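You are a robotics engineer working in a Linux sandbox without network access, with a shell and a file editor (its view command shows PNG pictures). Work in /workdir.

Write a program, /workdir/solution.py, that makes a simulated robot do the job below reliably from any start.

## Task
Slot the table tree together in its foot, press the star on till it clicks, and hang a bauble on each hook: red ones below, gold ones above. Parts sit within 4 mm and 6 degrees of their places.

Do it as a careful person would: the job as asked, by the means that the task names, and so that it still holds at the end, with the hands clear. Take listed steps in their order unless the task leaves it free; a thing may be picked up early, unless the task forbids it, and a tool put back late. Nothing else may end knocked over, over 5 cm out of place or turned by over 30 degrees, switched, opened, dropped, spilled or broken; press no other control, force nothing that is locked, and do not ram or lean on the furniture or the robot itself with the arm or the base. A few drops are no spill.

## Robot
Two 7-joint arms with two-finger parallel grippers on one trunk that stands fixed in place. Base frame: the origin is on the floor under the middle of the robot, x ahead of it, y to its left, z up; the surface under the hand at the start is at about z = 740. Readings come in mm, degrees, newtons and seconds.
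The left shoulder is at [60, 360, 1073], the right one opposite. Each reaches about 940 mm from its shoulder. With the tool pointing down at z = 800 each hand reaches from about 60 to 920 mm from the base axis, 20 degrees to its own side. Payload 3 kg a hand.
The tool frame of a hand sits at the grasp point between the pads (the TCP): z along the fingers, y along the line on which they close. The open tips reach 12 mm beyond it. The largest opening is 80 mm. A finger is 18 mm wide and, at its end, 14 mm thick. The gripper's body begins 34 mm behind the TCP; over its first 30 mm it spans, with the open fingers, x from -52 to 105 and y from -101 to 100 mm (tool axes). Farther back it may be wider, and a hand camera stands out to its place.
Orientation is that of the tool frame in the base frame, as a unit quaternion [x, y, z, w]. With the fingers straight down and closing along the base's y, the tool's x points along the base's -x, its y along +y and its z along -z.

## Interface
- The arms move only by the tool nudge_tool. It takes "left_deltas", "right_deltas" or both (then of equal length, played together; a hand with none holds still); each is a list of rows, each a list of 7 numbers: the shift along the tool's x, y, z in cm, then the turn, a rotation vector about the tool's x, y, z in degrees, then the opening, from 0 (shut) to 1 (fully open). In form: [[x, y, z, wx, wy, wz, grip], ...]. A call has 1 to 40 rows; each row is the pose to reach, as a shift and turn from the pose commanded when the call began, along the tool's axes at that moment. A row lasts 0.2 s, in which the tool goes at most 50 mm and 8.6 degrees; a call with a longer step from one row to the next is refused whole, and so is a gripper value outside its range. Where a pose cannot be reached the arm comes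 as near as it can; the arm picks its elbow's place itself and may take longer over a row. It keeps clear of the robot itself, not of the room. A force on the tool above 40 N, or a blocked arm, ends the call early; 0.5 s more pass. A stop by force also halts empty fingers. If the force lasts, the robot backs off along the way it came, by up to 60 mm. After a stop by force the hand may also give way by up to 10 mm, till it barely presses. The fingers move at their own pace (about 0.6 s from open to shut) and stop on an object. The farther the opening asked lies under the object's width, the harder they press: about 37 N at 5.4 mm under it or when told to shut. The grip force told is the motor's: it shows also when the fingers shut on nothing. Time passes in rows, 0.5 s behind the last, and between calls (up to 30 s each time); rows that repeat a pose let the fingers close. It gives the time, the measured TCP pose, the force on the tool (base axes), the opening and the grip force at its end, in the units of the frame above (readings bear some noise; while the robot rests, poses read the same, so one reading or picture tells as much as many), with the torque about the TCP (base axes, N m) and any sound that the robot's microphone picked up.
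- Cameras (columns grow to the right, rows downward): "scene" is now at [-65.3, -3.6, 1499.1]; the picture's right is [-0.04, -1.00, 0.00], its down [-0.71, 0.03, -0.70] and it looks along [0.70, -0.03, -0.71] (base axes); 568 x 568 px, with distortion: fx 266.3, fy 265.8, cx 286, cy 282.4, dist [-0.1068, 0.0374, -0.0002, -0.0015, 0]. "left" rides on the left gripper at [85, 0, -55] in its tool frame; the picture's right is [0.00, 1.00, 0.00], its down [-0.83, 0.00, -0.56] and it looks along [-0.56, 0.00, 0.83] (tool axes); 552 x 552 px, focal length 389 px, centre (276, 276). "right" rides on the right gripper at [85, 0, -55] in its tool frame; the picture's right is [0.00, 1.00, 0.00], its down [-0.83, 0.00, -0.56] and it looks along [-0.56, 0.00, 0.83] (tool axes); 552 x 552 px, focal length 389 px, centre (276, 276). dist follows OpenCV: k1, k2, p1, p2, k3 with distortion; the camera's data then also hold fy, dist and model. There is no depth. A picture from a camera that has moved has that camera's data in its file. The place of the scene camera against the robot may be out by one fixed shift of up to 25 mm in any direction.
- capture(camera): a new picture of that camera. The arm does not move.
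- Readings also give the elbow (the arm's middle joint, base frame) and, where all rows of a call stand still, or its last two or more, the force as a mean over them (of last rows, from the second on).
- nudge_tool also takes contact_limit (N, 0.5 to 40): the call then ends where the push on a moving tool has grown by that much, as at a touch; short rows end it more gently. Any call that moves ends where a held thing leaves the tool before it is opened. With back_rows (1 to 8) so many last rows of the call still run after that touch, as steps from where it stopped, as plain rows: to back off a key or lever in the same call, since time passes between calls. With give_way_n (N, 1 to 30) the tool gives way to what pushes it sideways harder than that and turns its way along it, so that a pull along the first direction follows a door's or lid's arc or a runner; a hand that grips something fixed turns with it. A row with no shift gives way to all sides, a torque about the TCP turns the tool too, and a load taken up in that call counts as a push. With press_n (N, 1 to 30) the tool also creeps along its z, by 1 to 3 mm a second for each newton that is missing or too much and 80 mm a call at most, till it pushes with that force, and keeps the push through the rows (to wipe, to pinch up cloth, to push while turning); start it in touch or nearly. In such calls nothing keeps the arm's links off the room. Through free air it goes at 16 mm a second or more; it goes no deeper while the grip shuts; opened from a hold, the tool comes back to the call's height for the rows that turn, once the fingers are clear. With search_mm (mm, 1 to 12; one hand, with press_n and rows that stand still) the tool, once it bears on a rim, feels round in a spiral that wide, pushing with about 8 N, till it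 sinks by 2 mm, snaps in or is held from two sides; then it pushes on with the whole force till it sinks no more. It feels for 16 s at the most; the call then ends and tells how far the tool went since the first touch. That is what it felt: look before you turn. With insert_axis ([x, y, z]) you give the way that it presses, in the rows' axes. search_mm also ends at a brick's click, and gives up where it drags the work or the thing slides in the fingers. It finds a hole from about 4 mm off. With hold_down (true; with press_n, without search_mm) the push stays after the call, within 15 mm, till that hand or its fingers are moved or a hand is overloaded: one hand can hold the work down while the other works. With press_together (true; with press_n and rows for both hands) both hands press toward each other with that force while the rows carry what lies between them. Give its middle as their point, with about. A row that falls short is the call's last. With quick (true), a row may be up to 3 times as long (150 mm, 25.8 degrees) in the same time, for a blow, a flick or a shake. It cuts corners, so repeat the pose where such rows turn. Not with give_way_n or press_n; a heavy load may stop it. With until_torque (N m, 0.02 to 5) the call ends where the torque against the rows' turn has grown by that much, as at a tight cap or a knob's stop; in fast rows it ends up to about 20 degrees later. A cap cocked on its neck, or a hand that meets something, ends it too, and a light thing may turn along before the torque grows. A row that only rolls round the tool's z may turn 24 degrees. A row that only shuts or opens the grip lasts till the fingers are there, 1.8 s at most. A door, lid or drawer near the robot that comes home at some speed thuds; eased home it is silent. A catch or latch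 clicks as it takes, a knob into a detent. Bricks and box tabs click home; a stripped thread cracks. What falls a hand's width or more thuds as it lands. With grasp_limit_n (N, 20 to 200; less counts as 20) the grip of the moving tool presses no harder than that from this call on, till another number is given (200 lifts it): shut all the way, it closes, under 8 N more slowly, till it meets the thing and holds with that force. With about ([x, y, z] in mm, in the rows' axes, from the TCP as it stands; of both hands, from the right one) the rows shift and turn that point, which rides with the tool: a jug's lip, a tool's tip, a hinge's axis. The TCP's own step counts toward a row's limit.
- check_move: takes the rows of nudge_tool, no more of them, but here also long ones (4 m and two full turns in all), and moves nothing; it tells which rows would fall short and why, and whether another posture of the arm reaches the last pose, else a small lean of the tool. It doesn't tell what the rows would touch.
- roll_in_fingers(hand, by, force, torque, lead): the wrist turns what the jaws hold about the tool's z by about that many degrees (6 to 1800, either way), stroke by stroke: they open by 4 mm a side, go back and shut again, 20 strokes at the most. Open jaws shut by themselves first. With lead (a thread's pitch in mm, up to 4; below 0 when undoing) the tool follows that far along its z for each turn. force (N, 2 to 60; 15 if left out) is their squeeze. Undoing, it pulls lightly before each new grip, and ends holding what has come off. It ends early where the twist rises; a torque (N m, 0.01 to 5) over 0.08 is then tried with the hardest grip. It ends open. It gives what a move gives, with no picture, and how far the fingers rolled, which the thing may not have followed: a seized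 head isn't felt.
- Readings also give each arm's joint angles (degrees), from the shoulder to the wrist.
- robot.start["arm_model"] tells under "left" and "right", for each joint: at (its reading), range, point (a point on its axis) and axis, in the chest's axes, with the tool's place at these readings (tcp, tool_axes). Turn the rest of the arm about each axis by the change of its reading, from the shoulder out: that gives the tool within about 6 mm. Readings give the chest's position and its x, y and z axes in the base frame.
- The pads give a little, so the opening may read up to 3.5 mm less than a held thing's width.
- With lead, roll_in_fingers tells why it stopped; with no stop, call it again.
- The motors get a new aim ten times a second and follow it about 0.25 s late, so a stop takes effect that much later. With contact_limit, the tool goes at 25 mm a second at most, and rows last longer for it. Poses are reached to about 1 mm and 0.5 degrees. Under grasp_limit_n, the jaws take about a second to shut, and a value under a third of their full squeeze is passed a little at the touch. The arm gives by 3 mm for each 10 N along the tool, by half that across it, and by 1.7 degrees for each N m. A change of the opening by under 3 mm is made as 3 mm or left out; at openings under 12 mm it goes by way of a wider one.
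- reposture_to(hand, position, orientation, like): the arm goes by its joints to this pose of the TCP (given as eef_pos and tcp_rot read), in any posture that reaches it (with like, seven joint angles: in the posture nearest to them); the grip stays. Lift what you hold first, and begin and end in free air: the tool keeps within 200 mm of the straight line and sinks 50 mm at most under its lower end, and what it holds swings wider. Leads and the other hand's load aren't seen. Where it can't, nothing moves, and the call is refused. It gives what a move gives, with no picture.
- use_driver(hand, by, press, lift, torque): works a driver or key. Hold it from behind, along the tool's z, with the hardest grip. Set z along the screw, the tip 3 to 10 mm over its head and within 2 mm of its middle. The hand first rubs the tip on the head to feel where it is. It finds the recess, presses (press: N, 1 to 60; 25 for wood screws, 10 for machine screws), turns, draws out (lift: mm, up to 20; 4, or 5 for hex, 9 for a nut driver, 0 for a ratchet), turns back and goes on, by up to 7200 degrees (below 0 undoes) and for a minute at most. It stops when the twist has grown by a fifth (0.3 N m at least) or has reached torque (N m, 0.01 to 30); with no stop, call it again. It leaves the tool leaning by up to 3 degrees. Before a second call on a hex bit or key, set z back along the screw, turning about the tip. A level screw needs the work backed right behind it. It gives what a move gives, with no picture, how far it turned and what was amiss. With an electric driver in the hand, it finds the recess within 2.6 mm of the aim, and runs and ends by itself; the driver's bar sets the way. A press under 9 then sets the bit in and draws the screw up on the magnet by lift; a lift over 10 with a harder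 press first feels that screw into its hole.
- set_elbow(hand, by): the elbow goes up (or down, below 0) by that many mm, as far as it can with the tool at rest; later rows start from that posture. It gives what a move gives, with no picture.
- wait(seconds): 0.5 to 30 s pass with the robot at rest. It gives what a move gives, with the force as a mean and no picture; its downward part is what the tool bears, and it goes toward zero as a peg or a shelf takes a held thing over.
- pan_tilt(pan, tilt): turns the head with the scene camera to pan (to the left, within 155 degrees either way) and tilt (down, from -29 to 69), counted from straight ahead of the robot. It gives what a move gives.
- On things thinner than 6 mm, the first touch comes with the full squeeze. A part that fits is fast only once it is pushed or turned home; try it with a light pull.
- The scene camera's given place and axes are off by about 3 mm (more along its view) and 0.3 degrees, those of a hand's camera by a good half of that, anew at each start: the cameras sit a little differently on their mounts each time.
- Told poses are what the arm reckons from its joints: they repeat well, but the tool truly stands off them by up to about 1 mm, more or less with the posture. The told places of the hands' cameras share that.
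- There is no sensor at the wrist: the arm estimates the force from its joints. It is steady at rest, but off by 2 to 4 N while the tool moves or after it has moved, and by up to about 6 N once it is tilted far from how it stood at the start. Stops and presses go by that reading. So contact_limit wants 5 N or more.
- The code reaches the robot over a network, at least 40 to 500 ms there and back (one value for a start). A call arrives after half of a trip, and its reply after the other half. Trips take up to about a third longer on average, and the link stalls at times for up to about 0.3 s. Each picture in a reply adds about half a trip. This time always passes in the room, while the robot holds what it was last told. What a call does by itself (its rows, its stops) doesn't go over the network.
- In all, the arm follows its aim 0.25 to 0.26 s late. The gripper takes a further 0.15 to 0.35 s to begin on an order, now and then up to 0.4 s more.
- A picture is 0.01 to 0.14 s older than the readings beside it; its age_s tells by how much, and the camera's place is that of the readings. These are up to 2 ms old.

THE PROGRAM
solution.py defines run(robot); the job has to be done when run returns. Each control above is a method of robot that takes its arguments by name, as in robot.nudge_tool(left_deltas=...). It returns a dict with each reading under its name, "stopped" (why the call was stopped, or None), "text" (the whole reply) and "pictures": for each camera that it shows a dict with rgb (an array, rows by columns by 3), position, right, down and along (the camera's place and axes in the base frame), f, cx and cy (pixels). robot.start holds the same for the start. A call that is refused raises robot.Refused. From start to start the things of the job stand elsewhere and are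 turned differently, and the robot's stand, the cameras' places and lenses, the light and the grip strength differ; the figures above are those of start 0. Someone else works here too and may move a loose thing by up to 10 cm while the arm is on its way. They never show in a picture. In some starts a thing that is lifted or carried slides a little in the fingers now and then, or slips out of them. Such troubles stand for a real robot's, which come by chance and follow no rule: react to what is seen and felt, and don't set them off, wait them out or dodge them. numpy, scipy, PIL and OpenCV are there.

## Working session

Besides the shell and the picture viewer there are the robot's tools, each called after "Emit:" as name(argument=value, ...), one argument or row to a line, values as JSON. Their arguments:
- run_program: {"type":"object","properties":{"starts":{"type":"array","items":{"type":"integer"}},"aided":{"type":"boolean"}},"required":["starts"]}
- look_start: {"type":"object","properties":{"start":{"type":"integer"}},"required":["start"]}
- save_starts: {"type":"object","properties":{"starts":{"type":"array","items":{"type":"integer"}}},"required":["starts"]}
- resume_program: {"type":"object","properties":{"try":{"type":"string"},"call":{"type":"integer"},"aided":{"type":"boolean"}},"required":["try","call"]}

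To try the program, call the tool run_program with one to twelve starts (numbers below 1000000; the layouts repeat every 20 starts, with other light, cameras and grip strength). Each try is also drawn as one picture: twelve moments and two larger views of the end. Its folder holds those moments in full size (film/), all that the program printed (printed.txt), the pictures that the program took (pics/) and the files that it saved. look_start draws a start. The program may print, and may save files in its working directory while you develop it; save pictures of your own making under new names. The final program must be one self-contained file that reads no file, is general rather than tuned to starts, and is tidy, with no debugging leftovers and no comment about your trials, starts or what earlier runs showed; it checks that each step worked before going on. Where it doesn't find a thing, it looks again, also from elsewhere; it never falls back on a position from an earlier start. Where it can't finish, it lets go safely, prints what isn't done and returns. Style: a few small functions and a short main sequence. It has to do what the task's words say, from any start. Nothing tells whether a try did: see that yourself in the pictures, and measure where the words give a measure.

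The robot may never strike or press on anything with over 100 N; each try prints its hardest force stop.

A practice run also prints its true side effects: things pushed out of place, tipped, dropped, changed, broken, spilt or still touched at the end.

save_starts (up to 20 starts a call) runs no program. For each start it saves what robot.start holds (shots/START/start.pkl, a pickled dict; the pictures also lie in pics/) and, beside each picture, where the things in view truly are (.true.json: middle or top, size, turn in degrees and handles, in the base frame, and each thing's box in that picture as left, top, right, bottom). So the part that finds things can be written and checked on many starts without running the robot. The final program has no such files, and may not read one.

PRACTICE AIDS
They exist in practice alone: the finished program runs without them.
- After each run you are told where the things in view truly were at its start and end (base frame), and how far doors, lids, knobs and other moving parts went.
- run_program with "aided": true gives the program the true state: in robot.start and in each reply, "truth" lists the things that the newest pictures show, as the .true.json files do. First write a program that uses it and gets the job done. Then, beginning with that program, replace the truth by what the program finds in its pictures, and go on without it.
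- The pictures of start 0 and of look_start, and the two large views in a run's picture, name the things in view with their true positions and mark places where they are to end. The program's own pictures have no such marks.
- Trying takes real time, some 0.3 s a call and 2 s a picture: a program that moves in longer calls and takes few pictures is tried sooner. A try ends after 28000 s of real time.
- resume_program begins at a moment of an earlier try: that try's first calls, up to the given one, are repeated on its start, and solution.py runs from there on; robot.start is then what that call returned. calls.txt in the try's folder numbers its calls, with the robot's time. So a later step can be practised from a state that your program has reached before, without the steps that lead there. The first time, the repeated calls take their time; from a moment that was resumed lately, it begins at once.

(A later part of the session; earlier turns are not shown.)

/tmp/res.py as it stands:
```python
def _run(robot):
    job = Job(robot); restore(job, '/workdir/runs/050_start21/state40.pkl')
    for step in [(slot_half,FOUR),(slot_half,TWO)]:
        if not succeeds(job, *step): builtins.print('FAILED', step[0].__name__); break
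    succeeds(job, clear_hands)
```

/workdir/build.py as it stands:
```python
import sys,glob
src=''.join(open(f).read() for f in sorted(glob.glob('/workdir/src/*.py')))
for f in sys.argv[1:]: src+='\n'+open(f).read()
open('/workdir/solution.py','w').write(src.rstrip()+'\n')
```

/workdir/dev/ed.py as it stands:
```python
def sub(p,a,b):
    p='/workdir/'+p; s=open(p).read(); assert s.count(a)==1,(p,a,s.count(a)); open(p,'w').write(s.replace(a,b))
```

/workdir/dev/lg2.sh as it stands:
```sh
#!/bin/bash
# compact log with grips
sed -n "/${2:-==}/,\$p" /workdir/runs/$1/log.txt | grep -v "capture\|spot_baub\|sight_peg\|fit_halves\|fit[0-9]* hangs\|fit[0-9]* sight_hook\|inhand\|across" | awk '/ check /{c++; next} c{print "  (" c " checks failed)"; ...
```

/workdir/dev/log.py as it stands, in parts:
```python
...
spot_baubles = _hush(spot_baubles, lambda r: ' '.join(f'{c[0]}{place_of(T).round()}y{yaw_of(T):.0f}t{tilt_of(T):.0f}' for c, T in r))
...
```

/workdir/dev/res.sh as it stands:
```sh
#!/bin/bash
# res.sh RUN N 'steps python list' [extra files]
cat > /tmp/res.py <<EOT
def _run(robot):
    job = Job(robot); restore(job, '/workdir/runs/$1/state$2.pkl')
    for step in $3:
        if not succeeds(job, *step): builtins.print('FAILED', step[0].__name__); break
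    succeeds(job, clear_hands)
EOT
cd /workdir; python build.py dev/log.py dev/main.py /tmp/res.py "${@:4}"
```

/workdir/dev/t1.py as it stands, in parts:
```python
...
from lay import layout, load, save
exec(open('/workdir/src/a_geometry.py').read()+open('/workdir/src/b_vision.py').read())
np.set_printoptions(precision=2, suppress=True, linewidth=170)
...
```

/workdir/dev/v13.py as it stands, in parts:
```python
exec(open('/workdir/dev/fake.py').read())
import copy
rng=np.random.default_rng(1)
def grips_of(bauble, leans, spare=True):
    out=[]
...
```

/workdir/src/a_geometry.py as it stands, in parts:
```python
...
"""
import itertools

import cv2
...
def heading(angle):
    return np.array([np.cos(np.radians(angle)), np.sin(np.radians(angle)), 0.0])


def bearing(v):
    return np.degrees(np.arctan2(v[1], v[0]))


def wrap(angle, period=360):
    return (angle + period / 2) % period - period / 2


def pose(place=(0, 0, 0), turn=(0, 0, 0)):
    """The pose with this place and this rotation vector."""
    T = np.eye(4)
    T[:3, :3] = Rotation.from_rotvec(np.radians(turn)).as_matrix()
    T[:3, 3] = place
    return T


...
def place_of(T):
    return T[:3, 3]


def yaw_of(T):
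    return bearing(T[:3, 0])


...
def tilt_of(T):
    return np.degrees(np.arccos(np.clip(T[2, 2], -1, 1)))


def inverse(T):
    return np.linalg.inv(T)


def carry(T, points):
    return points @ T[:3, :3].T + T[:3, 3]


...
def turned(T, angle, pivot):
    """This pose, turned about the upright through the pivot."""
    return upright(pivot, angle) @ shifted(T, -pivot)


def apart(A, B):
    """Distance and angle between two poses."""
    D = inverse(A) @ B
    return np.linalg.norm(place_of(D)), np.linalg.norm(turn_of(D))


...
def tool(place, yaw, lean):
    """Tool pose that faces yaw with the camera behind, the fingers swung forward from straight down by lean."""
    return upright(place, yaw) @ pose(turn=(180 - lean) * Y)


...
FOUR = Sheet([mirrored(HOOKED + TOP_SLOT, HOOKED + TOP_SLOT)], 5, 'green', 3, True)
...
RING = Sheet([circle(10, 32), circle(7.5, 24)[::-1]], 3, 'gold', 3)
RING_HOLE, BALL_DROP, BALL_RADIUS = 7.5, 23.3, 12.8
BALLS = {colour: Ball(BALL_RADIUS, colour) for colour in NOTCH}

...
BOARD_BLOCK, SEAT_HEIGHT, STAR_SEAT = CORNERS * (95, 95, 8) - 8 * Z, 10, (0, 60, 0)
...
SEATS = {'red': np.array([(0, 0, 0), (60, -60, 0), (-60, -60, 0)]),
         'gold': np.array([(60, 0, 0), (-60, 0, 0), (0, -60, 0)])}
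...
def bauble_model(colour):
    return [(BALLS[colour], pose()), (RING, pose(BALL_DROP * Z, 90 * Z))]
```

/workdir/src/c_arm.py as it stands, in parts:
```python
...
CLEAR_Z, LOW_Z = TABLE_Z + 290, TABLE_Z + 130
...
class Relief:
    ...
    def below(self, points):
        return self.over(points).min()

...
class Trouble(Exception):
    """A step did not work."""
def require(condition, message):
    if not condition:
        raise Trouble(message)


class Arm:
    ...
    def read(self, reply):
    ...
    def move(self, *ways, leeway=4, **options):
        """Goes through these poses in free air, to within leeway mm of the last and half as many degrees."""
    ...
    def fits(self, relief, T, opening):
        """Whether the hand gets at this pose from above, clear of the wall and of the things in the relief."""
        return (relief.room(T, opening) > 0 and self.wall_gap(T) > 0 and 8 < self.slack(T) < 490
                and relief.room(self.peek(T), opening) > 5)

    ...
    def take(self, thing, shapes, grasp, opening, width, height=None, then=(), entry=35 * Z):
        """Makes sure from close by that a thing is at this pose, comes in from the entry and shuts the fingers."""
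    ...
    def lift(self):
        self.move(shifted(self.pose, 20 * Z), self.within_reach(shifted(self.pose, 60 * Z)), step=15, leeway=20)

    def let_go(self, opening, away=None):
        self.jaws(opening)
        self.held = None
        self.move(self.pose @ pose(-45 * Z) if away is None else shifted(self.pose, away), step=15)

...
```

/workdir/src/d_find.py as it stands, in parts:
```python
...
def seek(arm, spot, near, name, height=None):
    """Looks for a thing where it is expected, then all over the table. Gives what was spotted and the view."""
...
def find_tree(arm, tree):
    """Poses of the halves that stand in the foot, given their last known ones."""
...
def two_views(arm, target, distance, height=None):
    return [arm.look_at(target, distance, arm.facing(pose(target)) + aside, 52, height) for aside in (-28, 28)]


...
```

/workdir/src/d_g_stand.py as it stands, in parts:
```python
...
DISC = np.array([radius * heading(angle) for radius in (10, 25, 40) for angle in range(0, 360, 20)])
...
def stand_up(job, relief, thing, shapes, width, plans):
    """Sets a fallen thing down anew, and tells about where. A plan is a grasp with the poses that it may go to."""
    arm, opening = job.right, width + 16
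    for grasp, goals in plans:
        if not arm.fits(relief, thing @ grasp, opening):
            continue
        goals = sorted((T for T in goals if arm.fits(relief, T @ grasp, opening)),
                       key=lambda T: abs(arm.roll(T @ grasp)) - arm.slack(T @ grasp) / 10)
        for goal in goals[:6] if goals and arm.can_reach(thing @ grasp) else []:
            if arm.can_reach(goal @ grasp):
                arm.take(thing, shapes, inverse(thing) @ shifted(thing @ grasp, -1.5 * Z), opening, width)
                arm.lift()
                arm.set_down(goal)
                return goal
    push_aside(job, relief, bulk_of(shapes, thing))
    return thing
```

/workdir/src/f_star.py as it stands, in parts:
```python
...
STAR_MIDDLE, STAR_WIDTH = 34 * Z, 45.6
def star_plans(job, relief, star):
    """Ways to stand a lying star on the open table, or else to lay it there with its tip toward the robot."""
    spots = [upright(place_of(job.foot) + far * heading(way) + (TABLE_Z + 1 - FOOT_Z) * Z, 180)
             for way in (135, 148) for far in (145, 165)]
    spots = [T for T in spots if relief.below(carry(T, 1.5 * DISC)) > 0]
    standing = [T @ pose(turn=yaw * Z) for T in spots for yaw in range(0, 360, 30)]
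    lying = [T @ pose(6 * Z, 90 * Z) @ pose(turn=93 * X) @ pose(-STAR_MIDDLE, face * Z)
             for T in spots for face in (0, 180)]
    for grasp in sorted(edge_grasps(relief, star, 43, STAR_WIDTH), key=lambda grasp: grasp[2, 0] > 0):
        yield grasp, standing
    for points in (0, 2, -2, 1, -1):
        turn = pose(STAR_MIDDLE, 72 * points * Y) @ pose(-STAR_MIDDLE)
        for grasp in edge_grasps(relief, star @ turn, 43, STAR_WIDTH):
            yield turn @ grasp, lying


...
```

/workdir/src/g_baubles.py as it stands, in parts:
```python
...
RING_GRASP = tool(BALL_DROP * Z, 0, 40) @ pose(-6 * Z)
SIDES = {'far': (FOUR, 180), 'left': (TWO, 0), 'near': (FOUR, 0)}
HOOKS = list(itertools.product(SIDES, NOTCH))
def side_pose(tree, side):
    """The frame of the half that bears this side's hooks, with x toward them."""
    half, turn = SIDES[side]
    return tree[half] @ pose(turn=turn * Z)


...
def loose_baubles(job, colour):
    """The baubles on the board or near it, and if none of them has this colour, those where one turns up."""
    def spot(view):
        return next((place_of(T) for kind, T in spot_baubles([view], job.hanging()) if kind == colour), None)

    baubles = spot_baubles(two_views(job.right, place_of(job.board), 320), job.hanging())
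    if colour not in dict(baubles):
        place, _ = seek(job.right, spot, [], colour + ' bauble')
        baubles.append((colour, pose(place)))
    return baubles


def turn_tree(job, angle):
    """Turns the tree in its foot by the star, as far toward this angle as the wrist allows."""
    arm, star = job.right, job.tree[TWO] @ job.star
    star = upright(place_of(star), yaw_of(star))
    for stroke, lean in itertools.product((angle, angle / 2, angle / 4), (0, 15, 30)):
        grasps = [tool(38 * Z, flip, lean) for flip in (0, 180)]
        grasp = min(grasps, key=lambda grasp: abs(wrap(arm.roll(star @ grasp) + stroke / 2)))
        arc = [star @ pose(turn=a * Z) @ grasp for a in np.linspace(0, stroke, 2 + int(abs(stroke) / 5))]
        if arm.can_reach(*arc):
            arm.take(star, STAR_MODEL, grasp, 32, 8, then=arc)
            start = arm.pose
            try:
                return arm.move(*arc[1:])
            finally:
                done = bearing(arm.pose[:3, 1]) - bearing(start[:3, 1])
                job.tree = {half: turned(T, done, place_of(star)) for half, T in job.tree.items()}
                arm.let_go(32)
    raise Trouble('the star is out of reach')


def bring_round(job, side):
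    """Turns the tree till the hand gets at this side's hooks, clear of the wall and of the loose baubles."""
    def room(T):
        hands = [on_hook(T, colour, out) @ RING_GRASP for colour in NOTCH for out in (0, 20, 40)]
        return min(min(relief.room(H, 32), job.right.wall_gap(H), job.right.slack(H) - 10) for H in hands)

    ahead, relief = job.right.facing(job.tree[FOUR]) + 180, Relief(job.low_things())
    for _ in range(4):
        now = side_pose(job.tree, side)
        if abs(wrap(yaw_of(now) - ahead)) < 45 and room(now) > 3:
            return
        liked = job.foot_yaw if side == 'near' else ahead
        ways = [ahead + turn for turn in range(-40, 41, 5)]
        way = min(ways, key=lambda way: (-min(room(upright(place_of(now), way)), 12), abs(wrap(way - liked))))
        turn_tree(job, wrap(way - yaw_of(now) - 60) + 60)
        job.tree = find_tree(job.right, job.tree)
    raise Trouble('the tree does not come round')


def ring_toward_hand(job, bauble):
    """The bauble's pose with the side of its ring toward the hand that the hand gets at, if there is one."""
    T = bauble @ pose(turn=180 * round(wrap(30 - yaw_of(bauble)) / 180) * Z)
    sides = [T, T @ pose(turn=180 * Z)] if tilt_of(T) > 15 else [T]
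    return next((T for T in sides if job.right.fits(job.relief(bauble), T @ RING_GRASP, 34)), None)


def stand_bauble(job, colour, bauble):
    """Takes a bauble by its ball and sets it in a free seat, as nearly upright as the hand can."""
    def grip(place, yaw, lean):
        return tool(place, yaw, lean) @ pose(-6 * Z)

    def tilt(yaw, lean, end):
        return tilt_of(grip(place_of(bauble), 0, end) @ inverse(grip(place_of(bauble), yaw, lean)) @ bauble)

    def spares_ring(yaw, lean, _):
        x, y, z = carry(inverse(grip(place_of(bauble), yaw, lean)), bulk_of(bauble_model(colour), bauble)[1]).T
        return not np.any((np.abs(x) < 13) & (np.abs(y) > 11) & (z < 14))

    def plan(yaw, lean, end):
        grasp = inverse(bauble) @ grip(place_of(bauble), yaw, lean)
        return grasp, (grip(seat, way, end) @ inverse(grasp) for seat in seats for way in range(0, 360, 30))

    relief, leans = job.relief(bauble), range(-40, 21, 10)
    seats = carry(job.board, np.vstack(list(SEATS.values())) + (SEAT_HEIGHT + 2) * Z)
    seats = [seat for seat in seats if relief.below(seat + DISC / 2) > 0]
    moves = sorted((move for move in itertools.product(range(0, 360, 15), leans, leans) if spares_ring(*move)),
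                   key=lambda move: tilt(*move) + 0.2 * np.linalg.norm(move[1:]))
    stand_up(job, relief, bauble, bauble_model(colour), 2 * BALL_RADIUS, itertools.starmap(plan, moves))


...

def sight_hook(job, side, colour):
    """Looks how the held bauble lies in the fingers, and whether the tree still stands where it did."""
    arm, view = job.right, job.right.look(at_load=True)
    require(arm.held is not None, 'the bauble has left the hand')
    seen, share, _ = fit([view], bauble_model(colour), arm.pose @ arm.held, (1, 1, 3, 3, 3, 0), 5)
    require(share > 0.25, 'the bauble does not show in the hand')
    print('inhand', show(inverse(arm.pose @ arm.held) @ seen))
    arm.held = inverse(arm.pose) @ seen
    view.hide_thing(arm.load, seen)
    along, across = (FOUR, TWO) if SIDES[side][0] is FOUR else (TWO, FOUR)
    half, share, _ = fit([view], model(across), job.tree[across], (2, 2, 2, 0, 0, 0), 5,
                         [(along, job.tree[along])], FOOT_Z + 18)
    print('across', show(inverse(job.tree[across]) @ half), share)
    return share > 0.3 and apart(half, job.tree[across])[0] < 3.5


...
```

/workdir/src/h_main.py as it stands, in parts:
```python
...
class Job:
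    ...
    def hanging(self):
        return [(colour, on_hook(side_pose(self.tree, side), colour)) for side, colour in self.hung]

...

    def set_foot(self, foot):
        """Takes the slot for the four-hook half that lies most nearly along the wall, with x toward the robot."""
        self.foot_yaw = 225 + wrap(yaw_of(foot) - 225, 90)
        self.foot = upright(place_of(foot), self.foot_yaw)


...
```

```bash
cd /workdir && python - <<'E'
exec(open('/workdir/dev/ed.py').read())
sub('src/a_geometry.py','import itertools\n','import copy\nimport itertools\n')
sub('src/d_g_stand.py','''    """Sets a fallen thing down anew, and tells about where. A plan is a grasp with the poses that it may go to."""
    arm, opening = job.right, width + 16
    for grasp, goals in plans:
        if not arm.fits(relief, thing @ grasp, opening):
            continue
        goals = sorted((T for T in goals if arm.fits(relief, T @ grasp, opening)),
''','''    """Sets a fallen thing down anew, and tells about where. A plan is a grasp, its opening and the poses to go to."""
    arm = job.right
    for grasp, opening, goals in plans:
        if not arm.fits(relief, thing @ grasp, opening):
            continue
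        goals = sorted((T for T in goals if arm.fits(relief, T @ grasp, width + 16)),
''')
sub('src/f_star.py','yield grasp, standing','yield grasp, STAR_WIDTH + 16, standing')
sub('src/f_star.py','yield turn @ grasp, lying','yield turn @ grasp, STAR_WIDTH + 16, lying')
sub('src/g_baubles.py','''                done = bearing(arm.pose[:3, 1]) - bearing(start[:3, 1])
                job.tree = {half: turned(T, done, place_of(star)) for half, T in job.tree.items()}
''','''                job.tree = job.after_turn(bearing(arm.pose[:3, 1]) - bearing(start[:3, 1])).tree
''')
sub('src/g_baubles.py','''                return arm.move(*arc[1:])
            finally:''','''                arm.move(*arc[1:])
            finally:''')
sub('src/g_baubles.py','''                arm.let_go(32)
    raise Trouble('the star is out of reach')''','''                arm.let_go(32)
            job.tree = find_tree(arm, job.tree)
            return
    raise Trouble('the star is out of reach')''')
sub('src/g_baubles.py','''        turn_tree(job, wrap(way - yaw_of(now) - 60) + 60)
        job.tree = find_tree(job.right, job.tree)
''','''        turn_tree(job, wrap(way - yaw_of(now) - 60) + 60)
''')
sub('src/h_main.py','''    def set_foot(self, foot):''','''    def after_turn(self, angle):
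        """The job as it stands once the tree has turned by this angle."""
        later = copy.copy(self)
        later.tree = {half: turned(T, angle, place_of(self.tree[FOUR])) for half, T in self.tree.items()}
        return later

    def set_foot(self, foot):''')
s=open('/workdir/src/g_baubles.py').read()
a=s.index('def stand_bauble'); b=s.index('def sight_hook')
new='''def ball_grip(centre, yaw, lean):
    return tool(centre, yaw, lean) @ pose(-6 * Z)


def ball_grasps(bauble):
    """Grasps round a bauble's ball, each with its lean, and an opening that lets the fingers past the ring."""
    for yaw, lean in itertools.product(range(0, 360, 15), BALL_LEANS):
        grasp = inverse(bauble) @ ball_grip(place_of(bauble), yaw, lean)
        x, y, z = carry(inverse(grasp) @ RING_PLACE, RING.bulk).T
        jut = np.max(np.abs(y) * (np.abs(x) < 13) * (z < 14))
        yield grasp, lean, np.clip(2 * jut + 18, 2 * BALL_RADIUS + 16, 80)


def stand_bauble(job, colour, bauble):
    """Sets a bauble in a free seat, as nearly upright as the hand can, or first turns the branches out of its way."""
    def ways_in(angle):
        later = job.after_turn(angle).relief(bauble)
        return sum(job.right.fits(later, bauble @ grasp, opening) for grasp, _, opening in grasps)

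    def bother(grasp, lean, opening, end):
        return tilt_of(ball_grip(0 * Z, 0, end) @ inverse(grasp)) + 0.2 * np.hypot(lean, end) + 10 * opening

    def plan(grasp, _, opening, end):
        ends = (ball_grip(seat, way, end) for seat in seats for way in range(0, 360, 30))
        return grasp, opening, (T @ inverse(grasp) for T in ends)

    grasps, relief = list(ball_grasps(bauble)), job.relief(bauble)
    if not ways_in(0) and (angle := max((0, 15, -15, 30, -30, 45, -45, 60, -60), key=ways_in)):
        return turn_tree(job, angle)
    seats = carry(job.board, np.vstack(list(SEATS.values())) + (SEAT_HEIGHT + 2) * Z)
    seats = [seat for seat in seats if relief.below(seat + DISC / 2) > 0]
    moves = sorted(((*way_in, end) for way_in in grasps for end in BALL_LEANS), key=lambda move: bother(*move))
    stand_up(job, relief, bauble, bauble_model(colour), 2 * BALL_RADIUS, itertools.starmap(plan, moves))


def take_bauble(job, side, colour):
    """Brings this side of the tree round, and lifts the bauble of this colour that the hand gets at best."""
    def bother(bauble):
        free, standing = ring_toward_hand(job, bauble) is not None, tilt_of(bauble) < 15
        return not free, standing != free, place_of(bauble) @ heading(30)

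    arm = job.right
    for _ in range(8):
        job.loose = loose_baubles(job, colour)
        chosen = min((T for kind, T in job.loose if kind == colour), key=bother)
        if ring_toward_hand(job, chosen) is not None:
            bring_round(job, side)
        height = LOW_Z if apart(chosen, job.board)[0] < 100 else None
        seen = [T for kind, T in spot_baubles(two_views(arm, carry(chosen, 8 * Z), 180, height), job.hanging())
                if kind == colour and apart(T, chosen)[0] < 25]
        require(seen, 'the bauble is no longer where it was seen')
        bauble = ring_toward_hand(job, seen[0])
        if bauble is None:
            stand_bauble(job, colour, seen[0])
        elif not bring_round(job, side):
            arm.take(bauble, bauble_model(colour), RING_GRASP, 34, 20, height)
            job.loose = [(kind, T) for kind, T in job.loose if T is not chosen]
            return arm.lift()
    raise Trouble('the bauble does not stay standing')


'''
open('/workdir/src/g_baubles.py','w').write(s[:a]+new+s[b:])
sub('src/g_baubles.py','''SIDES = {''','''BALL_LEANS = range(-40, 21, 10)
SIDES = {''')
sub('src/g_baubles.py','''    """Turns the tree till the hand gets at this side's hooks, clear of the wall and of the loose baubles."""''','''    """Turns the tree till the hand gets at this side's hooks, past wall and loose baubles. Tells how many times."""''')
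sub('src/g_baubles.py','''    for _ in range(4):
        now = side_pose(job.tree, side)
        if abs(wrap(yaw_of(now) - ahead)) < 45 and room(now) > 3:
            return
''','''    for turns in range(4):
        now = side_pose(job.tree, side)
        if abs(wrap(yaw_of(now) - ahead)) < 45 and room(now) > 3:
            return turns
''')
sub('src/g_baubles.py','''        return next((place_of(T) for kind, T in spot_baubles([view], job.hanging()) if kind == colour), None)
''','''        return dict(spot_baubles([view], job.hanging())).get(colour)
''')
sub('src/g_baubles.py','''        place, _ = seek(job.right, spot, [], colour + ' bauble')
        baubles.append((colour, pose(place)))
''','''        baubles.append((colour, seek(job.right, spot, [], colour + ' bauble')[0]))
''')
sub('src/a_geometry.py','(RING, pose(BALL_DROP * Z, 90 * Z))]','(RING, RING_PLACE)]')
sub('src/a_geometry.py','''BALLS = {''','''RING_PLACE = pose(BALL_DROP * Z, 90 * Z)
BALLS = {''')
E
sed -n '/== hang_bauble \[.left., .red.\]/,$p' runs/050_start23/log.txt | grep -n "DROP\|hang_bauble" | head; sed -n '/== hang_bauble \[.near., .red.\]/,$p' runs/050_start24/log.txt | grep -n "DROP\|hang_bauble" | head
```

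```text
1:== hang_bauble ['left', 'red'] call 349 t 506.4
130:== hang_bauble ['left', 'gold'] call 485 t 723.1
174:== hang_bauble ['near', 'red'] call 523 t 772.2
213:hang_bauble: the hand has no room to pick it up
244:hang_bauble: the hand has no room to pick it up
274:hang_bauble: the hand has no room to pick it up
307:hang_bauble: the hand has no room to pick it up
```

```bash
cd /workdir && python - <<'E'
exec(open('/workdir/dev/ed.py').read())
sub('src/g_baubles.py','''        return dict(spot_baubles([view], job.hanging())).get(colour)
''','''        return next((T for kind, T in spot_baubles([view], job.hanging()) if kind == colour), None)
''')
E
sed -i 's/        if not succeeds(job, \*step): builtins.print(.FAILED., step\[0\].__name__); break/        if not succeeds(job, *step): builtins.print("FAILED", step[0].__name__); break/' dev/res.sh; dev/res.sh 050_start25 552 '[(hang_bauble,*h) for h in HOOKS[4:]]+[(check_baubles,)]' && python -m pyflakes solution.py 2>&1 | head
```

```text
python3.13: No module named pyflakes
```

Emit:
resume_program(
  try="050_start25",
  call=552,
  aided=true,
)

```text
start 25: the program ran to its end; ended at 1070 s after 208 calls; force stops 0; side effects: none; picture: runs/053_start25/film.png
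truly, at the start (base frame, mm): tree foot middle [700.0, 18.0, 750.0], turned -148.0 degrees; four-hook tree half middle [871.0, 138.0, 844.0], turned -164.0 degrees; two-hook tree half middle [869.0, 220.0, 850.0], turned -164.0 degrees; hanging bauble middle [501.0, -26.0, 776.0], turned -150.0 degrees; hanging bauble middle [479.0, -108.0, 776.0], turned -150.0 degrees; hanging bauble middle [449.0, -56.0, 776.0], turned -150.0 degrees; hanging bauble middle [531.0, -79.0, 776.0], turned -150.0 degrees; hanging bauble middle [397.0, -86.0, 776.0], turned -150.0 degrees; hanging bauble middle [426.0, -138.0, 776.0], turned -150.0 degrees; tree star middle [508.0, -160.0, 785.0], turned 120.0 degrees; bauble board middle [479.0, -108.0, 751.0], turned -150.0 degrees; tree board middle [875.0, 180.0, 748.0], turned -164.0 degrees
truly, at the end (base frame, mm): tree foot middle [700.0, 23.0, 750.0], turned -152.0 degrees; four-hook tree half middle [700.0, 23.0, 846.0], turned -152.0 degrees; two-hook tree half middle [695.0, 32.0, 852.0], turned 119.0 degrees; hanging bauble middle [634.0, -13.0, 796.0], turned -151.0 degrees; hanging bauble middle [662.0, 88.0, 796.0], turned 116.0 degrees; hanging bauble middle [670.0, 77.0, 855.0], turned -62.0 degrees; hanging bauble middle [644.0, -6.0, 855.0], turned 29.0 degrees; hanging bauble middle [767.0, 59.0, 795.0], turned 29.0 degrees; hanging bauble middle [754.0, 52.0, 855.0], turned 29.0 degrees; tree star middle [700.0, 23.0, 975.0], turned 78.0 degrees; bauble board middle [482.0, -104.0, 751.0], turned -152.0 degrees
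```

```bash
cd /workdir && grep -v "capture\|fit_halves\|inhand\|across\|sight_hook" runs/053_start25/log.txt | sed 's/F=[^]]*]//' | sed -n '22,40p' | cut -c1-150; dev/lg2.sh 053_start25 "== hang_bauble \[.near., .gold" 170 | head -40
```

```text
  #35 t=817.2 r 11  p=[497.1, -41.9, 867.9]  w=79.7 q=[51, 17, -14, 132, 12, 28, -38] 
  spot_baubles r[507. -22. 766.]y-140t5 g[628. -36. 753.]y171t98
  #38 t=821.0 r 11  p=[463.7, -33.9, 839.1]  w=34.3 q=[77, 30, -25, 147, 30, -30, 5] 
  #40 t=824.3 r 12  p=[489.5, -19.7, 1080.7]  w=34.3 q=[123, 34, -96, 116, 35, 72, -7] 
  #42 t=828.4 r 16  p=[463.6, -34.0, 838.9]  w=34.3 q=[107, 39, -64, 140, 128, 42, -126] 
  #43 t=830.4 r 7  p=[464.2, -32.8, 840.3]  w=34.3 q=[109, 46, -55, 128, 146, 5, -94] 
  fit3 take red n=1 share=0.70 [507.2 -22.7 766.4] yaw 40.2 tilt [-4.7 -0.6]
  #45 t=832.0 r 4  p=[502.4, -22.6, 829.2]  w=34.3 q=[105, 48, -58, 130, 137, 25, -105] 
  #46 t=834.2 r 8 {'contact_limit': 10} p=[503.0, -24.0, 794.5]  w=34.3 q=[103, 54, -56, 128, 143, 28, -106] 
  #47 GRIP right w=18.7 t=836.0 p=[503.0, -24.1, 794.5]
  #47 t=836.0 r 4  p=[503.0, -24.1, 794.5]  w=18.7 q=[103, 54, -56, 128, 143, 28, -106] 
  #48 t=837.6 r 5  p=[502.9, -23.6, 854.1]  w=18.7 q=[107, 44, -61, 131, 133, 23, -104] 
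  #50 t=839.5 r 6  p=[597.9, -43.9, 888.2]  w=18.7 q=[91, 43, -57, 121, 116, 23, -87] 
  #52 t=841.9 r 8  p=[617.8, -29.3, 819.3]  w=18.7 q=[85, 55, -52, 113, 123, 24, -88] 
  #53 t=843.7 r 6  p=[632.6, -20.6, 819.5]  w=18.7 q=[83, 56, -51, 109, 119, 24, -84] 
  #54 t=845.3 r 5  p=[633.2, -19.9, 813.9]  w=18.7 q=[83, 57, -50, 109, 120, 24, -85] 
  #55 t=847.1 r 4  p=[633.2, -19.8, 813.9]  w=31.7 q=[83, 57, -50, 109, 120, 24, -85] 
  #56 t=848.9 r 6  p=[573.5, -57.0, 843.6]  w=31.7 q=[92, 46, -55, 124, 126, 24, -94] 
  fit6 hangs red n=1 share=0.85 [638.7 -19.7 784.8] yaw 32.1 tilt [-0.1 -0.1]
== hang_bauble ['near', 'gold'] call 57 t 848.9
  #60 elbow right 853.5 [74, 9, -54, 124, 33, 39, -64] None
hung near gold [-0.  0.  0.] yaw 0.0 tilt [-0.  0.] 0.0
  #71 elbow right 865.0 [60, -22, -39, 156, -18, 39, -23] None
  fit8 take gold n=1 share=0.55 [699.8  22.  945.9] yaw -9.6 tilt [0. 0.]
  #88 GRIP right w=7.9 t=887.4 p=[700.1, 22.9, 983.4]
  fit9 take gold n=1 share=0.82 [626.2 -35.7 753.1] yaw 172.2 tilt [93.2 -9.6]
  #117 GRIP right w=24.5 t=927.0 p=[625.4, -37.0, 757.4]
  #121 t=938.6 r 21 {'contact_limit': 6} p=[425.6, -138.9, 772.8] F=[-0.1, -2.3, -0.2] w=24.5 stopped in row 21 (right hand): the force on the tool changed by as much as 
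  fit10 take gold n=1 share=0.77 [ 430.3 -132.1  766.2] yaw 165.4 tilt [ 88.1 -19.1]
  #143 GRIP right w=24.5 t=971.5 p=[430.2, -129.9, 770.7]
  (2 checks failed)
  #148 elbow right 977.9 [-70, -47, 91, 101, 30, 92, 119] None
  #149 elbow right 978.7 [-70, -47, 91, 101, 30, 92, 119] None
  #150 reposture right 982.1 [11.6, -0.5, 26.7, 117.8, 0.2, 62.3, 18.2] None
  #152 t=991.2 r 22 {'contact_limit': 6} p=[426.8, -135.7, 772.9] F=[1.0, -1.4, 2.5] w=24.5 stopped in row 22 (right hand): the force on the tool changed by as much as wa
  fit11 take gold n=1 share=0.50 [699.5  23.2 946.4] yaw -69.9 tilt [0. 0.]
  #167 GRIP right w=7.9 t=1012.5 p=[700.0, 23.1, 984.8]
  fit12 take gold n=1 share=0.79 [ 429.2 -132.3  766.2] yaw 11.2 tilt [6.2 1.7]
  #188 GRIP right w=18.5 t=1043.7 p=[426.8, -135.8, 794.8]
hung near gold [ 1.8 -0.6 -0.6] yaw 0.0 tilt [ 0. -0.] 0.7894736842105263
== check_baubles [] call 198 t 1056.2
hung far red [ 0.1  0.6 -1. ] yaw 0.0 tilt [-0.  0.] 0.8958333333333334
hung far gold [ 0.3  0.6 -1. ] yaw 0.0 tilt [-0.  0.] 0.926829268292683
hung left red [ 1.  -2.1 -0.3] yaw 0.0 tilt [-0. -0.] 0.9302325581395349
hung left gold [-0.1  1.1 -0.9] yaw 0.0 tilt [-0. -0.] 0.5555555555555556
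hung near red [ 0.8 -2.3 -0.5] yaw 0.0 tilt [ 0. -0.] 0.8958333333333334
hung near gold [-0.5 -0.7 -0.3] yaw 0.0 tilt [ 0. -0.] 1.0
== clear_hands [] call 208 t 1070.4
```

```bash
cd /workdir && dev/res.sh 050_start24 384 '[(decorate,)]'
```

```text
(no output)
```

Emit:
resume_program(
  try="050_start24",
  call=384,
  aided=true,
)

```text
start 24: the program ran to its end; ended at 1949 s after 900 calls; force stops 0; side effects: none; picture: runs/054_start24/film.png
truly, at the start (base frame, mm): tree foot middle [722.0, 8.0, 750.0], turned -146.0 degrees; four-hook tree half middle [858.0, 118.0, 844.0], turned -167.0 degrees; two-hook tree half middle [861.0, 201.0, 850.0], turned -167.0 degrees; hanging bauble middle [605.0, -95.0, 776.0], turned -154.0 degrees; hanging bauble middle [577.0, -175.0, 776.0], turned -154.0 degrees; hanging bauble middle [551.0, -121.0, 776.0], turned -154.0 degrees; hanging bauble middle [631.0, -149.0, 776.0], turned -154.0 degrees; hanging bauble middle [497.0, -147.0, 776.0], turned -154.0 degrees; hanging bauble middle [523.0, -201.0, 776.0], turned -154.0 degrees; tree star middle [604.0, -229.0, 785.0], turned 116.0 degrees; bauble board middle [577.0, -175.0, 751.0], turned -154.0 degrees
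truly, at the end (base frame, mm): tree foot middle [724.0, 11.0, 750.0], turned -131.0 degrees; four-hook tree half middle [724.0, 11.0, 846.0], turned -130.0 degrees; two-hook tree half middle [717.0, 18.0, 852.0], turned 138.0 degrees; hanging bauble middle [775.0, 71.0, 795.0], turned 50.0 degrees; hanging bauble middle [631.0, -2.0, 750.0], turned -29.0 degrees; hanging bauble middle [682.0, -36.0, 856.0], turned 51.0 degrees; hanging bauble middle [677.0, 52.0, 855.0], turned 138.0 degrees; hanging bauble middle [667.0, 63.0, 795.0], turned -42.0 degrees; hanging bauble middle [765.0, 58.0, 855.0], turned 50.0 degrees; tree star middle [725.0, 11.0, 975.0], turned 94.0 degrees; bauble board middle [580.0, -176.0, 751.0], turned -155.0 degrees
hang_bauble: it is no longer where it was seen
hang_bauble: the hand has no room to pick it up
hang_bauble: the hand has no room to pick it up
hang_bauble: the right hand fell short by 3 mm, 19 degrees
hang_bauble: the right hand fell short by 2 mm, 19 degrees
hang_bauble: the right hand fell short by 2 mm, 19 degrees
hang_bauble: the hand has no room to pick it up
hang_bauble: the hand has no room to pick it up
hang_bauble: the hand has no room to pick it up
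hang_bauble: the hand has no room to pick it up
hang_bauble: the hand has no room to pick it up
hang_bauble: the hand has no room to pick it up
hang_bauble: the hand has no room to pick it up
hang_bauble: the hand has no room to pick it up
```

```bash
cd /workdir && dev/res.sh 050_start23 523 '[(decorate,)]'
```

```text
(no output)
```

Emit:
resume_program(
  try="050_start23",
  call=523,
  aided=true,
)

```text
start 23: the program ran to its end; ended at 1045 s after 189 calls; force stops 0; side effects: none; picture: runs/055_start23/film.png
truly, at the start (base frame, mm): tree foot middle [754.0, 6.0, 750.0], turned -130.0 degrees; four-hook tree half middle [846.0, 214.0, 844.0], turned -116.0 degrees; two-hook tree half middle [784.0, 268.0, 850.0], turned -116.0 degrees; hanging bauble middle [422.0, -43.0, 776.0], turned -119.0 degrees; hanging bauble middle [445.0, -125.0, 776.0], turned -119.0 degrees; hanging bauble middle [393.0, -95.0, 776.0], turned -119.0 degrees; hanging bauble middle [474.0, -73.0, 776.0], turned -119.0 degrees; hanging bauble middle [363.0, -148.0, 776.0], turned -119.0 degrees; hanging bauble middle [415.0, -177.0, 776.0], turned -119.0 degrees; tree star middle [497.0, -155.0, 785.0], turned 151.0 degrees; bauble board middle [445.0, -125.0, 751.0], turned -119.0 degrees
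truly, at the end (base frame, mm): tree foot middle [753.0, 7.0, 750.0], turned -131.0 degrees; four-hook tree half middle [753.0, 7.0, 846.0], turned -131.0 degrees; two-hook tree half middle [745.0, 14.0, 852.0], turned 139.0 degrees; hanging bauble middle [802.0, 64.0, 795.0], turned 54.0 degrees; hanging bauble middle [695.0, 58.0, 795.0], turned -41.0 degrees; hanging bauble middle [706.0, 48.0, 855.0], turned 139.0 degrees; hanging bauble middle [712.0, -41.0, 855.0], turned -131.0 degrees; hanging bauble middle [702.0, -53.0, 796.0], turned -142.0 degrees; hanging bauble middle [793.0, 54.0, 855.0], turned 49.0 degrees; tree star middle [752.0, 7.0, 975.0], turned 77.0 degrees; bauble board middle [439.0, -125.0, 751.0], turned -120.0 degrees
```

```bash
cd /workdir && grep -v "capture\|inhand\|across\|sight_hook\|fit[0-9]* hangs\|elbow\|reposture" runs/054_start24/log.txt | awk '/ check /{c++; next} c{print "  (" c " checks failed)"; c=0} !/^  #[0-9]+ t=/ || /stopped|heard|contact/' | sed 's/F=[^]]*]//; s/the commanded pose.*//; s/fit_halves \([0-9.]*\) four \(\[[^]]*\]\) yaw \([-0-9.]*\).*/tree \1 \2 \3/' | cut -c1-165 | head -150
```

```text
== decorate [] call 0 t 579.6
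== hang_bauble ['left', 'red'] call 0 t 579.6
  tree 0.76 [718.1   9.1 746.4] 23.0
hung left red [-0. -0.  0.] yaw -0.0 tilt [ 0. -0.] 0.0
  spot_baubles r[636.  -0. 754.]y103t45 r[568. -60. 754.]y-91t58 g[ 630. -149.  766.]y26t1 g[ 577. -114.  769.]y-161t109
  spot_baubles r[638.   1. 753.]y-17t77 r[570. -59. 753.]y81t108 g[ 631. -149.  767.]y-58t103 g[ 578. -114.  769.]y23t108
  #25 GRIP right w=0.0 t=616.2 p=[543.3, -58.1, 803.6]
  #26 t=619.3 r 12 {'contact_limit': 8} p=[543.8, -58.9, 753.4]  w=0.0 q=[58, 40, -23, 119, 32, 28, -5] 
  #27 t=623.2 r 16 {'contact_limit': 8} p=[573.7, -50.6, 753.7]  w=0.0 q=[55, 43, -23, 112, 32, 31, -5] 
  spot_baubles r[636.  -0. 754.]y23t33 r[593. -48. 755.]y-154t111 r[628. -15. 766.]y22t43 g[ 630. -149.  766.]y-154t0 g[ 577. -115.  769.]y-162t109
  spot_baubles r[595. -47. 753.]y-159t110 r[638.   1. 753.]y153t111 g[ 578. -114.  770.]y-162t110 g[ 632. -149.  766.]y3t9
  #43 GRIP right w=0.0 t=649.1 p=[568.7, -46.1, 807.8]
  #44 t=652.2 r 12 {'contact_limit': 8} p=[569.7, -45.9, 757.2]  w=0.0 q=[63, 45, -31, 112, 40, 34, -9] 
  #45 t=655.9 r 15 {'contact_limit': 8} p=[597.9, -39.4, 758.7]  w=0.0 q=[62, 48, -32, 106, 40, 38, -9] 
  spot_baubles r[618. -36. 754.]y-115t46 r[632.   5. 754.]y144t74 g[ 631. -149.  766.]y-154t1 g[ 577. -115.  769.]y-163t109
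  spot_baubles r[620. -36. 752.]y-177t105 r[634.   6. 753.]y55t110 g[ 578. -115.  770.]y-158t109 g[ 632. -150.  767.]y89t84
  fit2 take gold n=1 share=0.06 [718.3   9.2 946.2] yaw 160.4 tilt [0. 0.]
hang_bauble: it is no longer where it was seen
  tree 0.76 [722.    9.9 746.2] 24.0
hung left red [0. 0. 0.] yaw 0.0 tilt [-0.  0.] 0.0
  spot_baubles r[632.   5. 754.]y-34t69 r[618. -37. 754.]y-14t84 r[624.  -9. 766.]y140t118 g[ 630. -150.  766.]y-153t1 g[ 577. -115.  769.]y-162t109
  spot_baubles r[620. -36. 752.]y-176t107 r[634.   6. 753.]y56t110 g[ 632. -150.  766.]y180t146 g[ 579. -115.  768.]y-160t107
hang_bauble: the hand has no room to pick it up
  tree 0.76 [721.6  10.3 746.4] 23.9
hung left red [-0.  0.  0.] yaw 0.0 tilt [0. 0.] 0.0
  spot_baubles r[633.   7. 754.]y145t69 r[618. -35. 754.]y66t47 r[625.  -8. 766.]y-40t120 g[ 631. -148.  766.]y-154t0 g[ 577. -114.  769.]y-162t109
  spot_baubles r[620. -35. 752.]y3t105 r[634.   7. 753.]y61t110 g[ 632. -149.  766.]y90t85 g[ 578. -114.  769.]y21t108
hang_bauble: the hand has no room to pick it up
  tree 0.76 [721.8   9.6 746.3] 23.9
hung left red [ 0. -0.  0.] yaw 0.0 tilt [-0. -0.] 0.0
  spot_baubles r[633.   7. 755.]y144t70 r[619. -35. 754.]y-34t92 g[ 631. -149.  766.]y-154t0 g[ 577. -114.  769.]y-161t109
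  spot_baubles r[620. -36. 753.]y4t106 r[634.   7. 753.]y66t110 g[ 579. -115.  769.]y-164t109
  fit6 take gold n=1 share=0.29 [721.8  10.4 946.5] yaw 159.4 tilt [0. 0.]
  #167 t=837.8 r 8 {'contact_limit': 10} p=[721.7, 9.9, 984.9]  w=31.9 q=[58, 56, -52, 63, 42, 79, 33] 
  #168 GRIP right w=8.1 t=839.7 p=[721.7, 9.9, 984.8]
  tree 0.89 [722.7  10.3 745.7] 52.5
  spot_baubles r[609. -33. 754.]y96t38 r[618.   3. 754.]y-27t54 r[610. -13. 766.]y-74t124 g[ 631. -149.  766.]y-155t0 g[ 577. -114.  769.]y-163t109
  spot_baubles r[620.   4. 753.]y95t111 r[611. -32. 753.]y106t112 g[ 631. -149.  767.]y-75t77 g[ 578. -114.  770.]y21t109
  fit7 take gold n=1 share=0.40 [721.5   9.7 947.1] yaw -171.0 tilt [0. 0.]
  #197 t=881.2 r 9 {'contact_limit': 10} p=[721.3, 9.9, 985.6]  w=31.6 q=[53, 51, -40, 64, 31, 75, 8] 
  #198 GRIP right w=8.1 t=883.3 p=[721.3, 9.9, 985.6]
  tree 0.82 [720.1  10.  746.4] 112.2
  spot_baubles r[608. -34. 756.]y-132t36 r[617.   2. 756.]y95t118 g[ 630. -149.  767.]y-154t1 g[ 576. -114.  770.]y17t109
  spot_baubles r[620.   3. 753.]y98t112 r[611. -33. 753.]y-84t111 g[ 631. -150.  766.]y133t11 g[ 578. -115.  769.]y-160t109
  fit8 take red n=1 share=0.77 [610.5 -32.2 752.3] yaw -83.9 tilt [-126.6   24.2]
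  #227 t=931.0 r 8 {'contact_limit': 10} p=[610.3, -33.3, 757.1]  w=42.1 q=[50, 45, -20, 107, 45, 29, 103] 
  #228 GRIP right w=24.3 t=932.9 p=[610.3, -33.3, 757.2]
  (1 checks failed)
  #237 t=954.8 r 21 {'contact_limit': 6} p=[497.2, -144.5, 771.3]  w=24.3 q=[59, 37, -23, 120, -22, 53, -36] stopped in row 21 (right hand): the force on the tool ch
  spot_baubles r[616.  11. 754.]y55t90 r[ 498. -148.  766.]y38t84 r[609.  -4. 766.]y83t104 g[ 633. -150.  766.]y-155t1 g[ 579. -115.  768.]y-166t109
  spot_baubles r[ 499. -148.  766.]y-148t85 g[ 634. -150.  766.]y-27t46 g[ 580. -115.  768.]y60t122
  fit9 take red n=1 share=0.73 [ 499.4 -147.3  766.2] yaw -147.6 tilt [-36.7  78. ]
  #258 t=986.7 r 8 {'contact_limit': 10} p=[498.8, -150.0, 770.8]  w=42.1 q=[68, 34, -39, 135, 90, 33, -123] stopped in row 8 (right hand): the force on the tool cha
  #259 GRIP right w=24.3 t=988.5 p=[498.8, -149.9, 770.8]
  #263 t=999.5 r 21 {'contact_limit': 6} p=[496.6, -143.9, 772.9]  w=24.3 q=[92, 56, -54, 121, 18, 52, -63] stopped in row 21 (right hand): the force on the tool cha
  spot_baubles r[616.  12. 754.]y55t90 r[ 499. -147.  767.]y-97t31 r[610.  -1. 764.]y82t104 g[ 633. -149.  766.]y24t1 g[ 579. -115.  769.]y-168t110
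  (1 checks failed)
  fit10 take gold n=1 share=0.44 [721.5  10.1 946.5] yaw -111.7 tilt [0. 0.]
  #279 t=1024.5 r 9 {'contact_limit': 10} p=[721.4, 10.4, 984.5]  w=31.6 q=[56, 53, -46, 64, 36, 76, -53] 
  #280 GRIP right w=8.1 t=1026.3 p=[721.3, 10.3, 984.5]
  tree 0.86 [721.5  10.2 745.8] -155.3
  fit11 take gold n=1 share=0.45 [721.7  10.1 945.9] yaw -18.5 tilt [0. 0.]
  #296 t=1051.3 r 9 {'contact_limit': 10} p=[721.6, 10.4, 983.7]  w=32.1 q=[53, 51, -40, 64, 31, 75, 34] 
  #297 GRIP right w=8.1 t=1053.2 p=[721.6, 10.4, 983.8]
  tree 0.80 [722.5  11.3 746.3] -61.1
  spot_baubles r[ 499. -148.  766.]y-96t31 g[ 633. -150.  766.]y27t2 g[ 580. -115.  768.]y-166t63
  fit12 take red n=1 share=0.63 [ 499.6 -147.4  765.7] yaw -95.8 tilt [-17.3  25.4]
  #317 t=1084.8 r 8 {'contact_limit': 10} p=[507.4, -155.7, 792.0]  w=33.5 q=[66, 36, -40, 122, 22, 51, 97] 
  #318 GRIP right w=18.4 t=1086.7 p=[507.9, -155.7, 791.8]
hung left red [ 1.  -1.3 -1.6] yaw 0.0 tilt [-0. -0.] 0.7368421052631579
== hang_bauble ['left', 'gold'] call 328 t 1103.8
  tree 0.78 [723.1  11.  746.1] -61.7
hung left gold [-0. -0.  0.] yaw 0.0 tilt [-0.  0.] 0.0
  spot_baubles r[619.  -6. 755.]y-28t109 r[611. -19. 766.]y-150t55 g[ 633. -150.  766.]y-155t1 g[ 579. -115.  769.]y14t109
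  spot_baubles g[ 580. -116.  768.]y13t108 g[ 634. -151.  766.]y25t1
hang_bauble: the right hand fell short by 3 mm, 19 degrees
  tree 0.79 [723.1  11.6 746.4] -61.5
hung left gold [ 0.  0. -0.] yaw -0.0 tilt [0. 0.] 0.0
  spot_baubles r[619.  -6. 754.]y-26t109 g[ 633. -150.  766.]y25t1 g[ 579. -116.  769.]y14t109
  spot_baubles g[ 634. -150.  766.]y-155t1 g[ 580. -115.  769.]y-168t109
hang_bauble: the right hand fell short by 2 mm, 19 degrees
  tree 0.79 [722.8  11.4 746.5] -61.4
hung left gold [ 0. -0.  0.] yaw -0.0 tilt [0. 0.] 0.0
  spot_baubles r[619.  -5. 754.]y153t109 r[612. -19. 765.]y-150t55 g[ 634. -150.  766.]y26t1 g[ 580. -115.  768.]y-169t110
  spot_baubles g[ 580. -115.  768.]y-165t108 g[ 634. -150.  766.]y-155t1
hang_bauble: the right hand fell short by 2 mm, 19 degrees
  tree 0.78 [723.1  11.4 746.3] -61.7
hung left gold [ 0. -0.  0.] yaw -0.0 tilt [0. 0.] 0.0
  spot_baubles r[618.  -6. 755.]y-27t109 g[ 632. -150.  766.]y-155t0 g[ 579. -115.  769.]y13t109
  spot_baubles g[ 634. -150.  766.]y-155t0 g[ 580. -115.  769.]y-165t109
  fit20 take gold n=1 share=0.84 [ 633.9 -149.9  766.6] yaw 25.0 tilt [0.1 0.4]
  #471 t=1313.7 r 8 {'contact_limit': 10} p=[630.2, -152.4, 794.6]  w=34.0 q=[72, 49, -47, 119, 134, 26, -106] 
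  #472 GRIP right w=18.4 t=1315.5 p=[630.2, -152.3, 794.6]
hung left gold [0.6 0.8 0.2] yaw -0.0 tilt [0. 0.] 0.47368421052631576
== hang_bauble ['near', 'red'] call 482 t 1328.4
  tree 0.71 [722.9  11.9 746.5] -61.2
hung near red [0. 0. 0.] yaw 0.0 tilt [ 0. -0.] 0.0
  spot_baubles r[619.  -6. 754.]y-27t109 r[611. -20. 766.]y157t111 g[ 579. -116.  769.]y13t109
  spot_baubles r[621.  -5. 753.]y-28t109 g[ 580. -116.  770.]y4t110
  fit25 take gold n=1 share=0.43 [723.7  11.5 946.4] yaw 74.2 tilt [0. 0.]
  #509 t=1367.2 r 9 {'contact_limit': 10} p=[723.5, 11.2, 984.0]  w=32.1 q=[40, 47, -18, 63, 14, 72, -50] 
  #510 GRIP right w=8.1 t=1369.2 p=[723.3, 11.2, 984.3]
  tree 0.70 [722.1  11.5 746.3] -74.4
  spot_baubles r[619.  -6. 754.]y-28t109 r[611. -20. 766.]y30t55 g[ 579. -115.  769.]y-167t109
  spot_baubles r[621.  -5. 753.]y153t109 g[ 581. -115.  769.]y-163t109
hang_bauble: the hand has no room to pick it up
  tree 0.70 [722.6  11.9 746.2] -74.2
hung near red [0. 0. 0.] yaw 0.0 tilt [ 0. -0.] 0.0
  spot_baubles r[620.  -6. 753.]y153t109 r[612. -20. 765.]y157t111 g[ 580. -116.  768.]y-167t109
  spot_baubles r[621.  -5. 753.]y-27t108 g[ 580. -116.  770.]y169t109
hang_bauble: the hand has no room to pick it up
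  tree 0.70 [722.5  12.  746.1] -74.0
hung near red [ 0. -0. -0.] yaw -0.0 tilt [-0. -0.] 0.0
  spot_baubles r[619.  -6. 754.]y-27t109 r[611. -20. 766.]y160t111 g[ 579. -116.  769.]y14t109
  spot_baubles r[621.  -5. 753.]y-26t109 g[ 580. -116.  770.]y-173t110
hang_bauble: the hand has no room to pick it up
  tree 0.71 [722.4  12.  746.2] -74.2
hung near red [ 0. -0.  0.] yaw -0.0 tilt [ 0. -0.] 0.0
  spot_baubles r[619.  -6. 754.]y-29t109 r[611. -21. 766.]y30t54 g[ 579. -115.  769.]y-167t109
  spot_baubles r[621.  -5. 753.]y-28t109 g[ 580. -116.  770.]y16t109
hang_bauble: the hand has no room to pick it up
== hang_bauble ['near', 'gold'] call 630 t 1546.2
  tree 0.71 [722.4  11.9 746.3] -74.2
hung near gold [-0. -0.  0.] yaw -0.0 tilt [0. 0.] 0.0
  spot_baubles r[619.  -6. 754.]y154t109 r[611. -20. 766.]y-22t110 g[ 579. -116.  769.]y-167t109
  spot_baubles r[620.  -5. 754.]y-25t109 g[ 580. -116.  769.]y16t109
  fit30 take gold n=1 share=0.88 [ 580.1 -115.2  769.2] yaw 16.0 tilt [122.6 -27.1]
  #670 t=1602.5 r 9 {'contact_limit': 10} p=[581.3, -116.0, 773.0]  w=42.1 q=[47, 42, -27, 108, 42, 55, -157] 
  #671 GRIP right w=24.3 t=1604.3 p=[581.3, -115.9, 773.0]
  #675 t=1615.9 r 21 {'contact_limit': 6} p=[523.0, -198.9, 771.7]  w=24.3 q=[85, 55, -53, 123, 14, 46, -65] stopped in row 21 (right hand): the force on the tool ch
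  spot_baubles r[619.  -5. 754.]y-27t109 r[612. -19. 766.]y157t110 g[ 525. -201.  767.]y-125t69
  spot_baubles g[ 525. -202.  766.]y-123t67
  fit31 take gold n=1 share=0.73 [ 525.2 -202.5  766. ] yaw -122.7 tilt [-49.5  45.7]
  #698 t=1650.5 r 8 {'contact_limit': 10} p=[526.1, -203.9, 771.2]  w=42.1 q=[144, -40, -135, 133, -20, 28, -98] 
  #699 GRIP right w=24.3 t=1652.4 p=[526.1, -203.9, 770.7]
  #703 t=1663.0 r 21 {'contact_limit': 6} p=[522.6, -198.5, 771.7]  w=24.3 q=[156, -56, -122, 118, -78, 89, -11] 
  spot_baubles r[620.  -6. 753.]y-27t109 r[612. -21. 765.]y-150t55 g[ 525. -202.  765.]y-132t13
  fit32 take gold n=1 share=0.53 [722.9  11.8 946.4] yaw 59.9 tilt [0. 0.]
  #719 t=1687.5 r 9 {'contact_limit': 10} p=[723.3, 10.4, 983.5]  w=31.6 q=[52, 51, -39, 63, 30, 75, -43] 
  #720 GRIP right w=8.1 t=1689.4 p=[723.0, 11.4, 984.4]
  tree 0.87 [724.2  10.6 745.7] -130.1
  spot_baubles g[ 525. -202.  766.]y49t13
  fit33 take gold n=1 share=0.71 [ 525.3 -201.9  766.6] yaw 49.1 tilt [12.5 -4.7]
  #740 t=1716.2 r 8 {'contact_limit': 10} p=[526.4, -209.4, 793.3]  w=34.6 q=[38, 25, -25, 140, 114, 45, -134] 
  #741 GRIP right w=18.4 t=1718.1 p=[526.3, -209.3, 793.3]
hung near gold [0.6 3.  0.8] yaw 0.0 tilt [ 0. -0.] 0.5
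== check_baubles [] call 751 t 1731.3
hung far red [-3.   1.2 -0.6] yaw 0.0 tilt [0. 0.] 0.9166666666666666
hung far gold [-0.3  1.  -0.5] yaw 0.0 tilt [0. 0.] 0.9534883720930233
hung left red [-0.1  1.6 -1.6] yaw 0.0 tilt [-0. -0.] 0.8333333333333334
```

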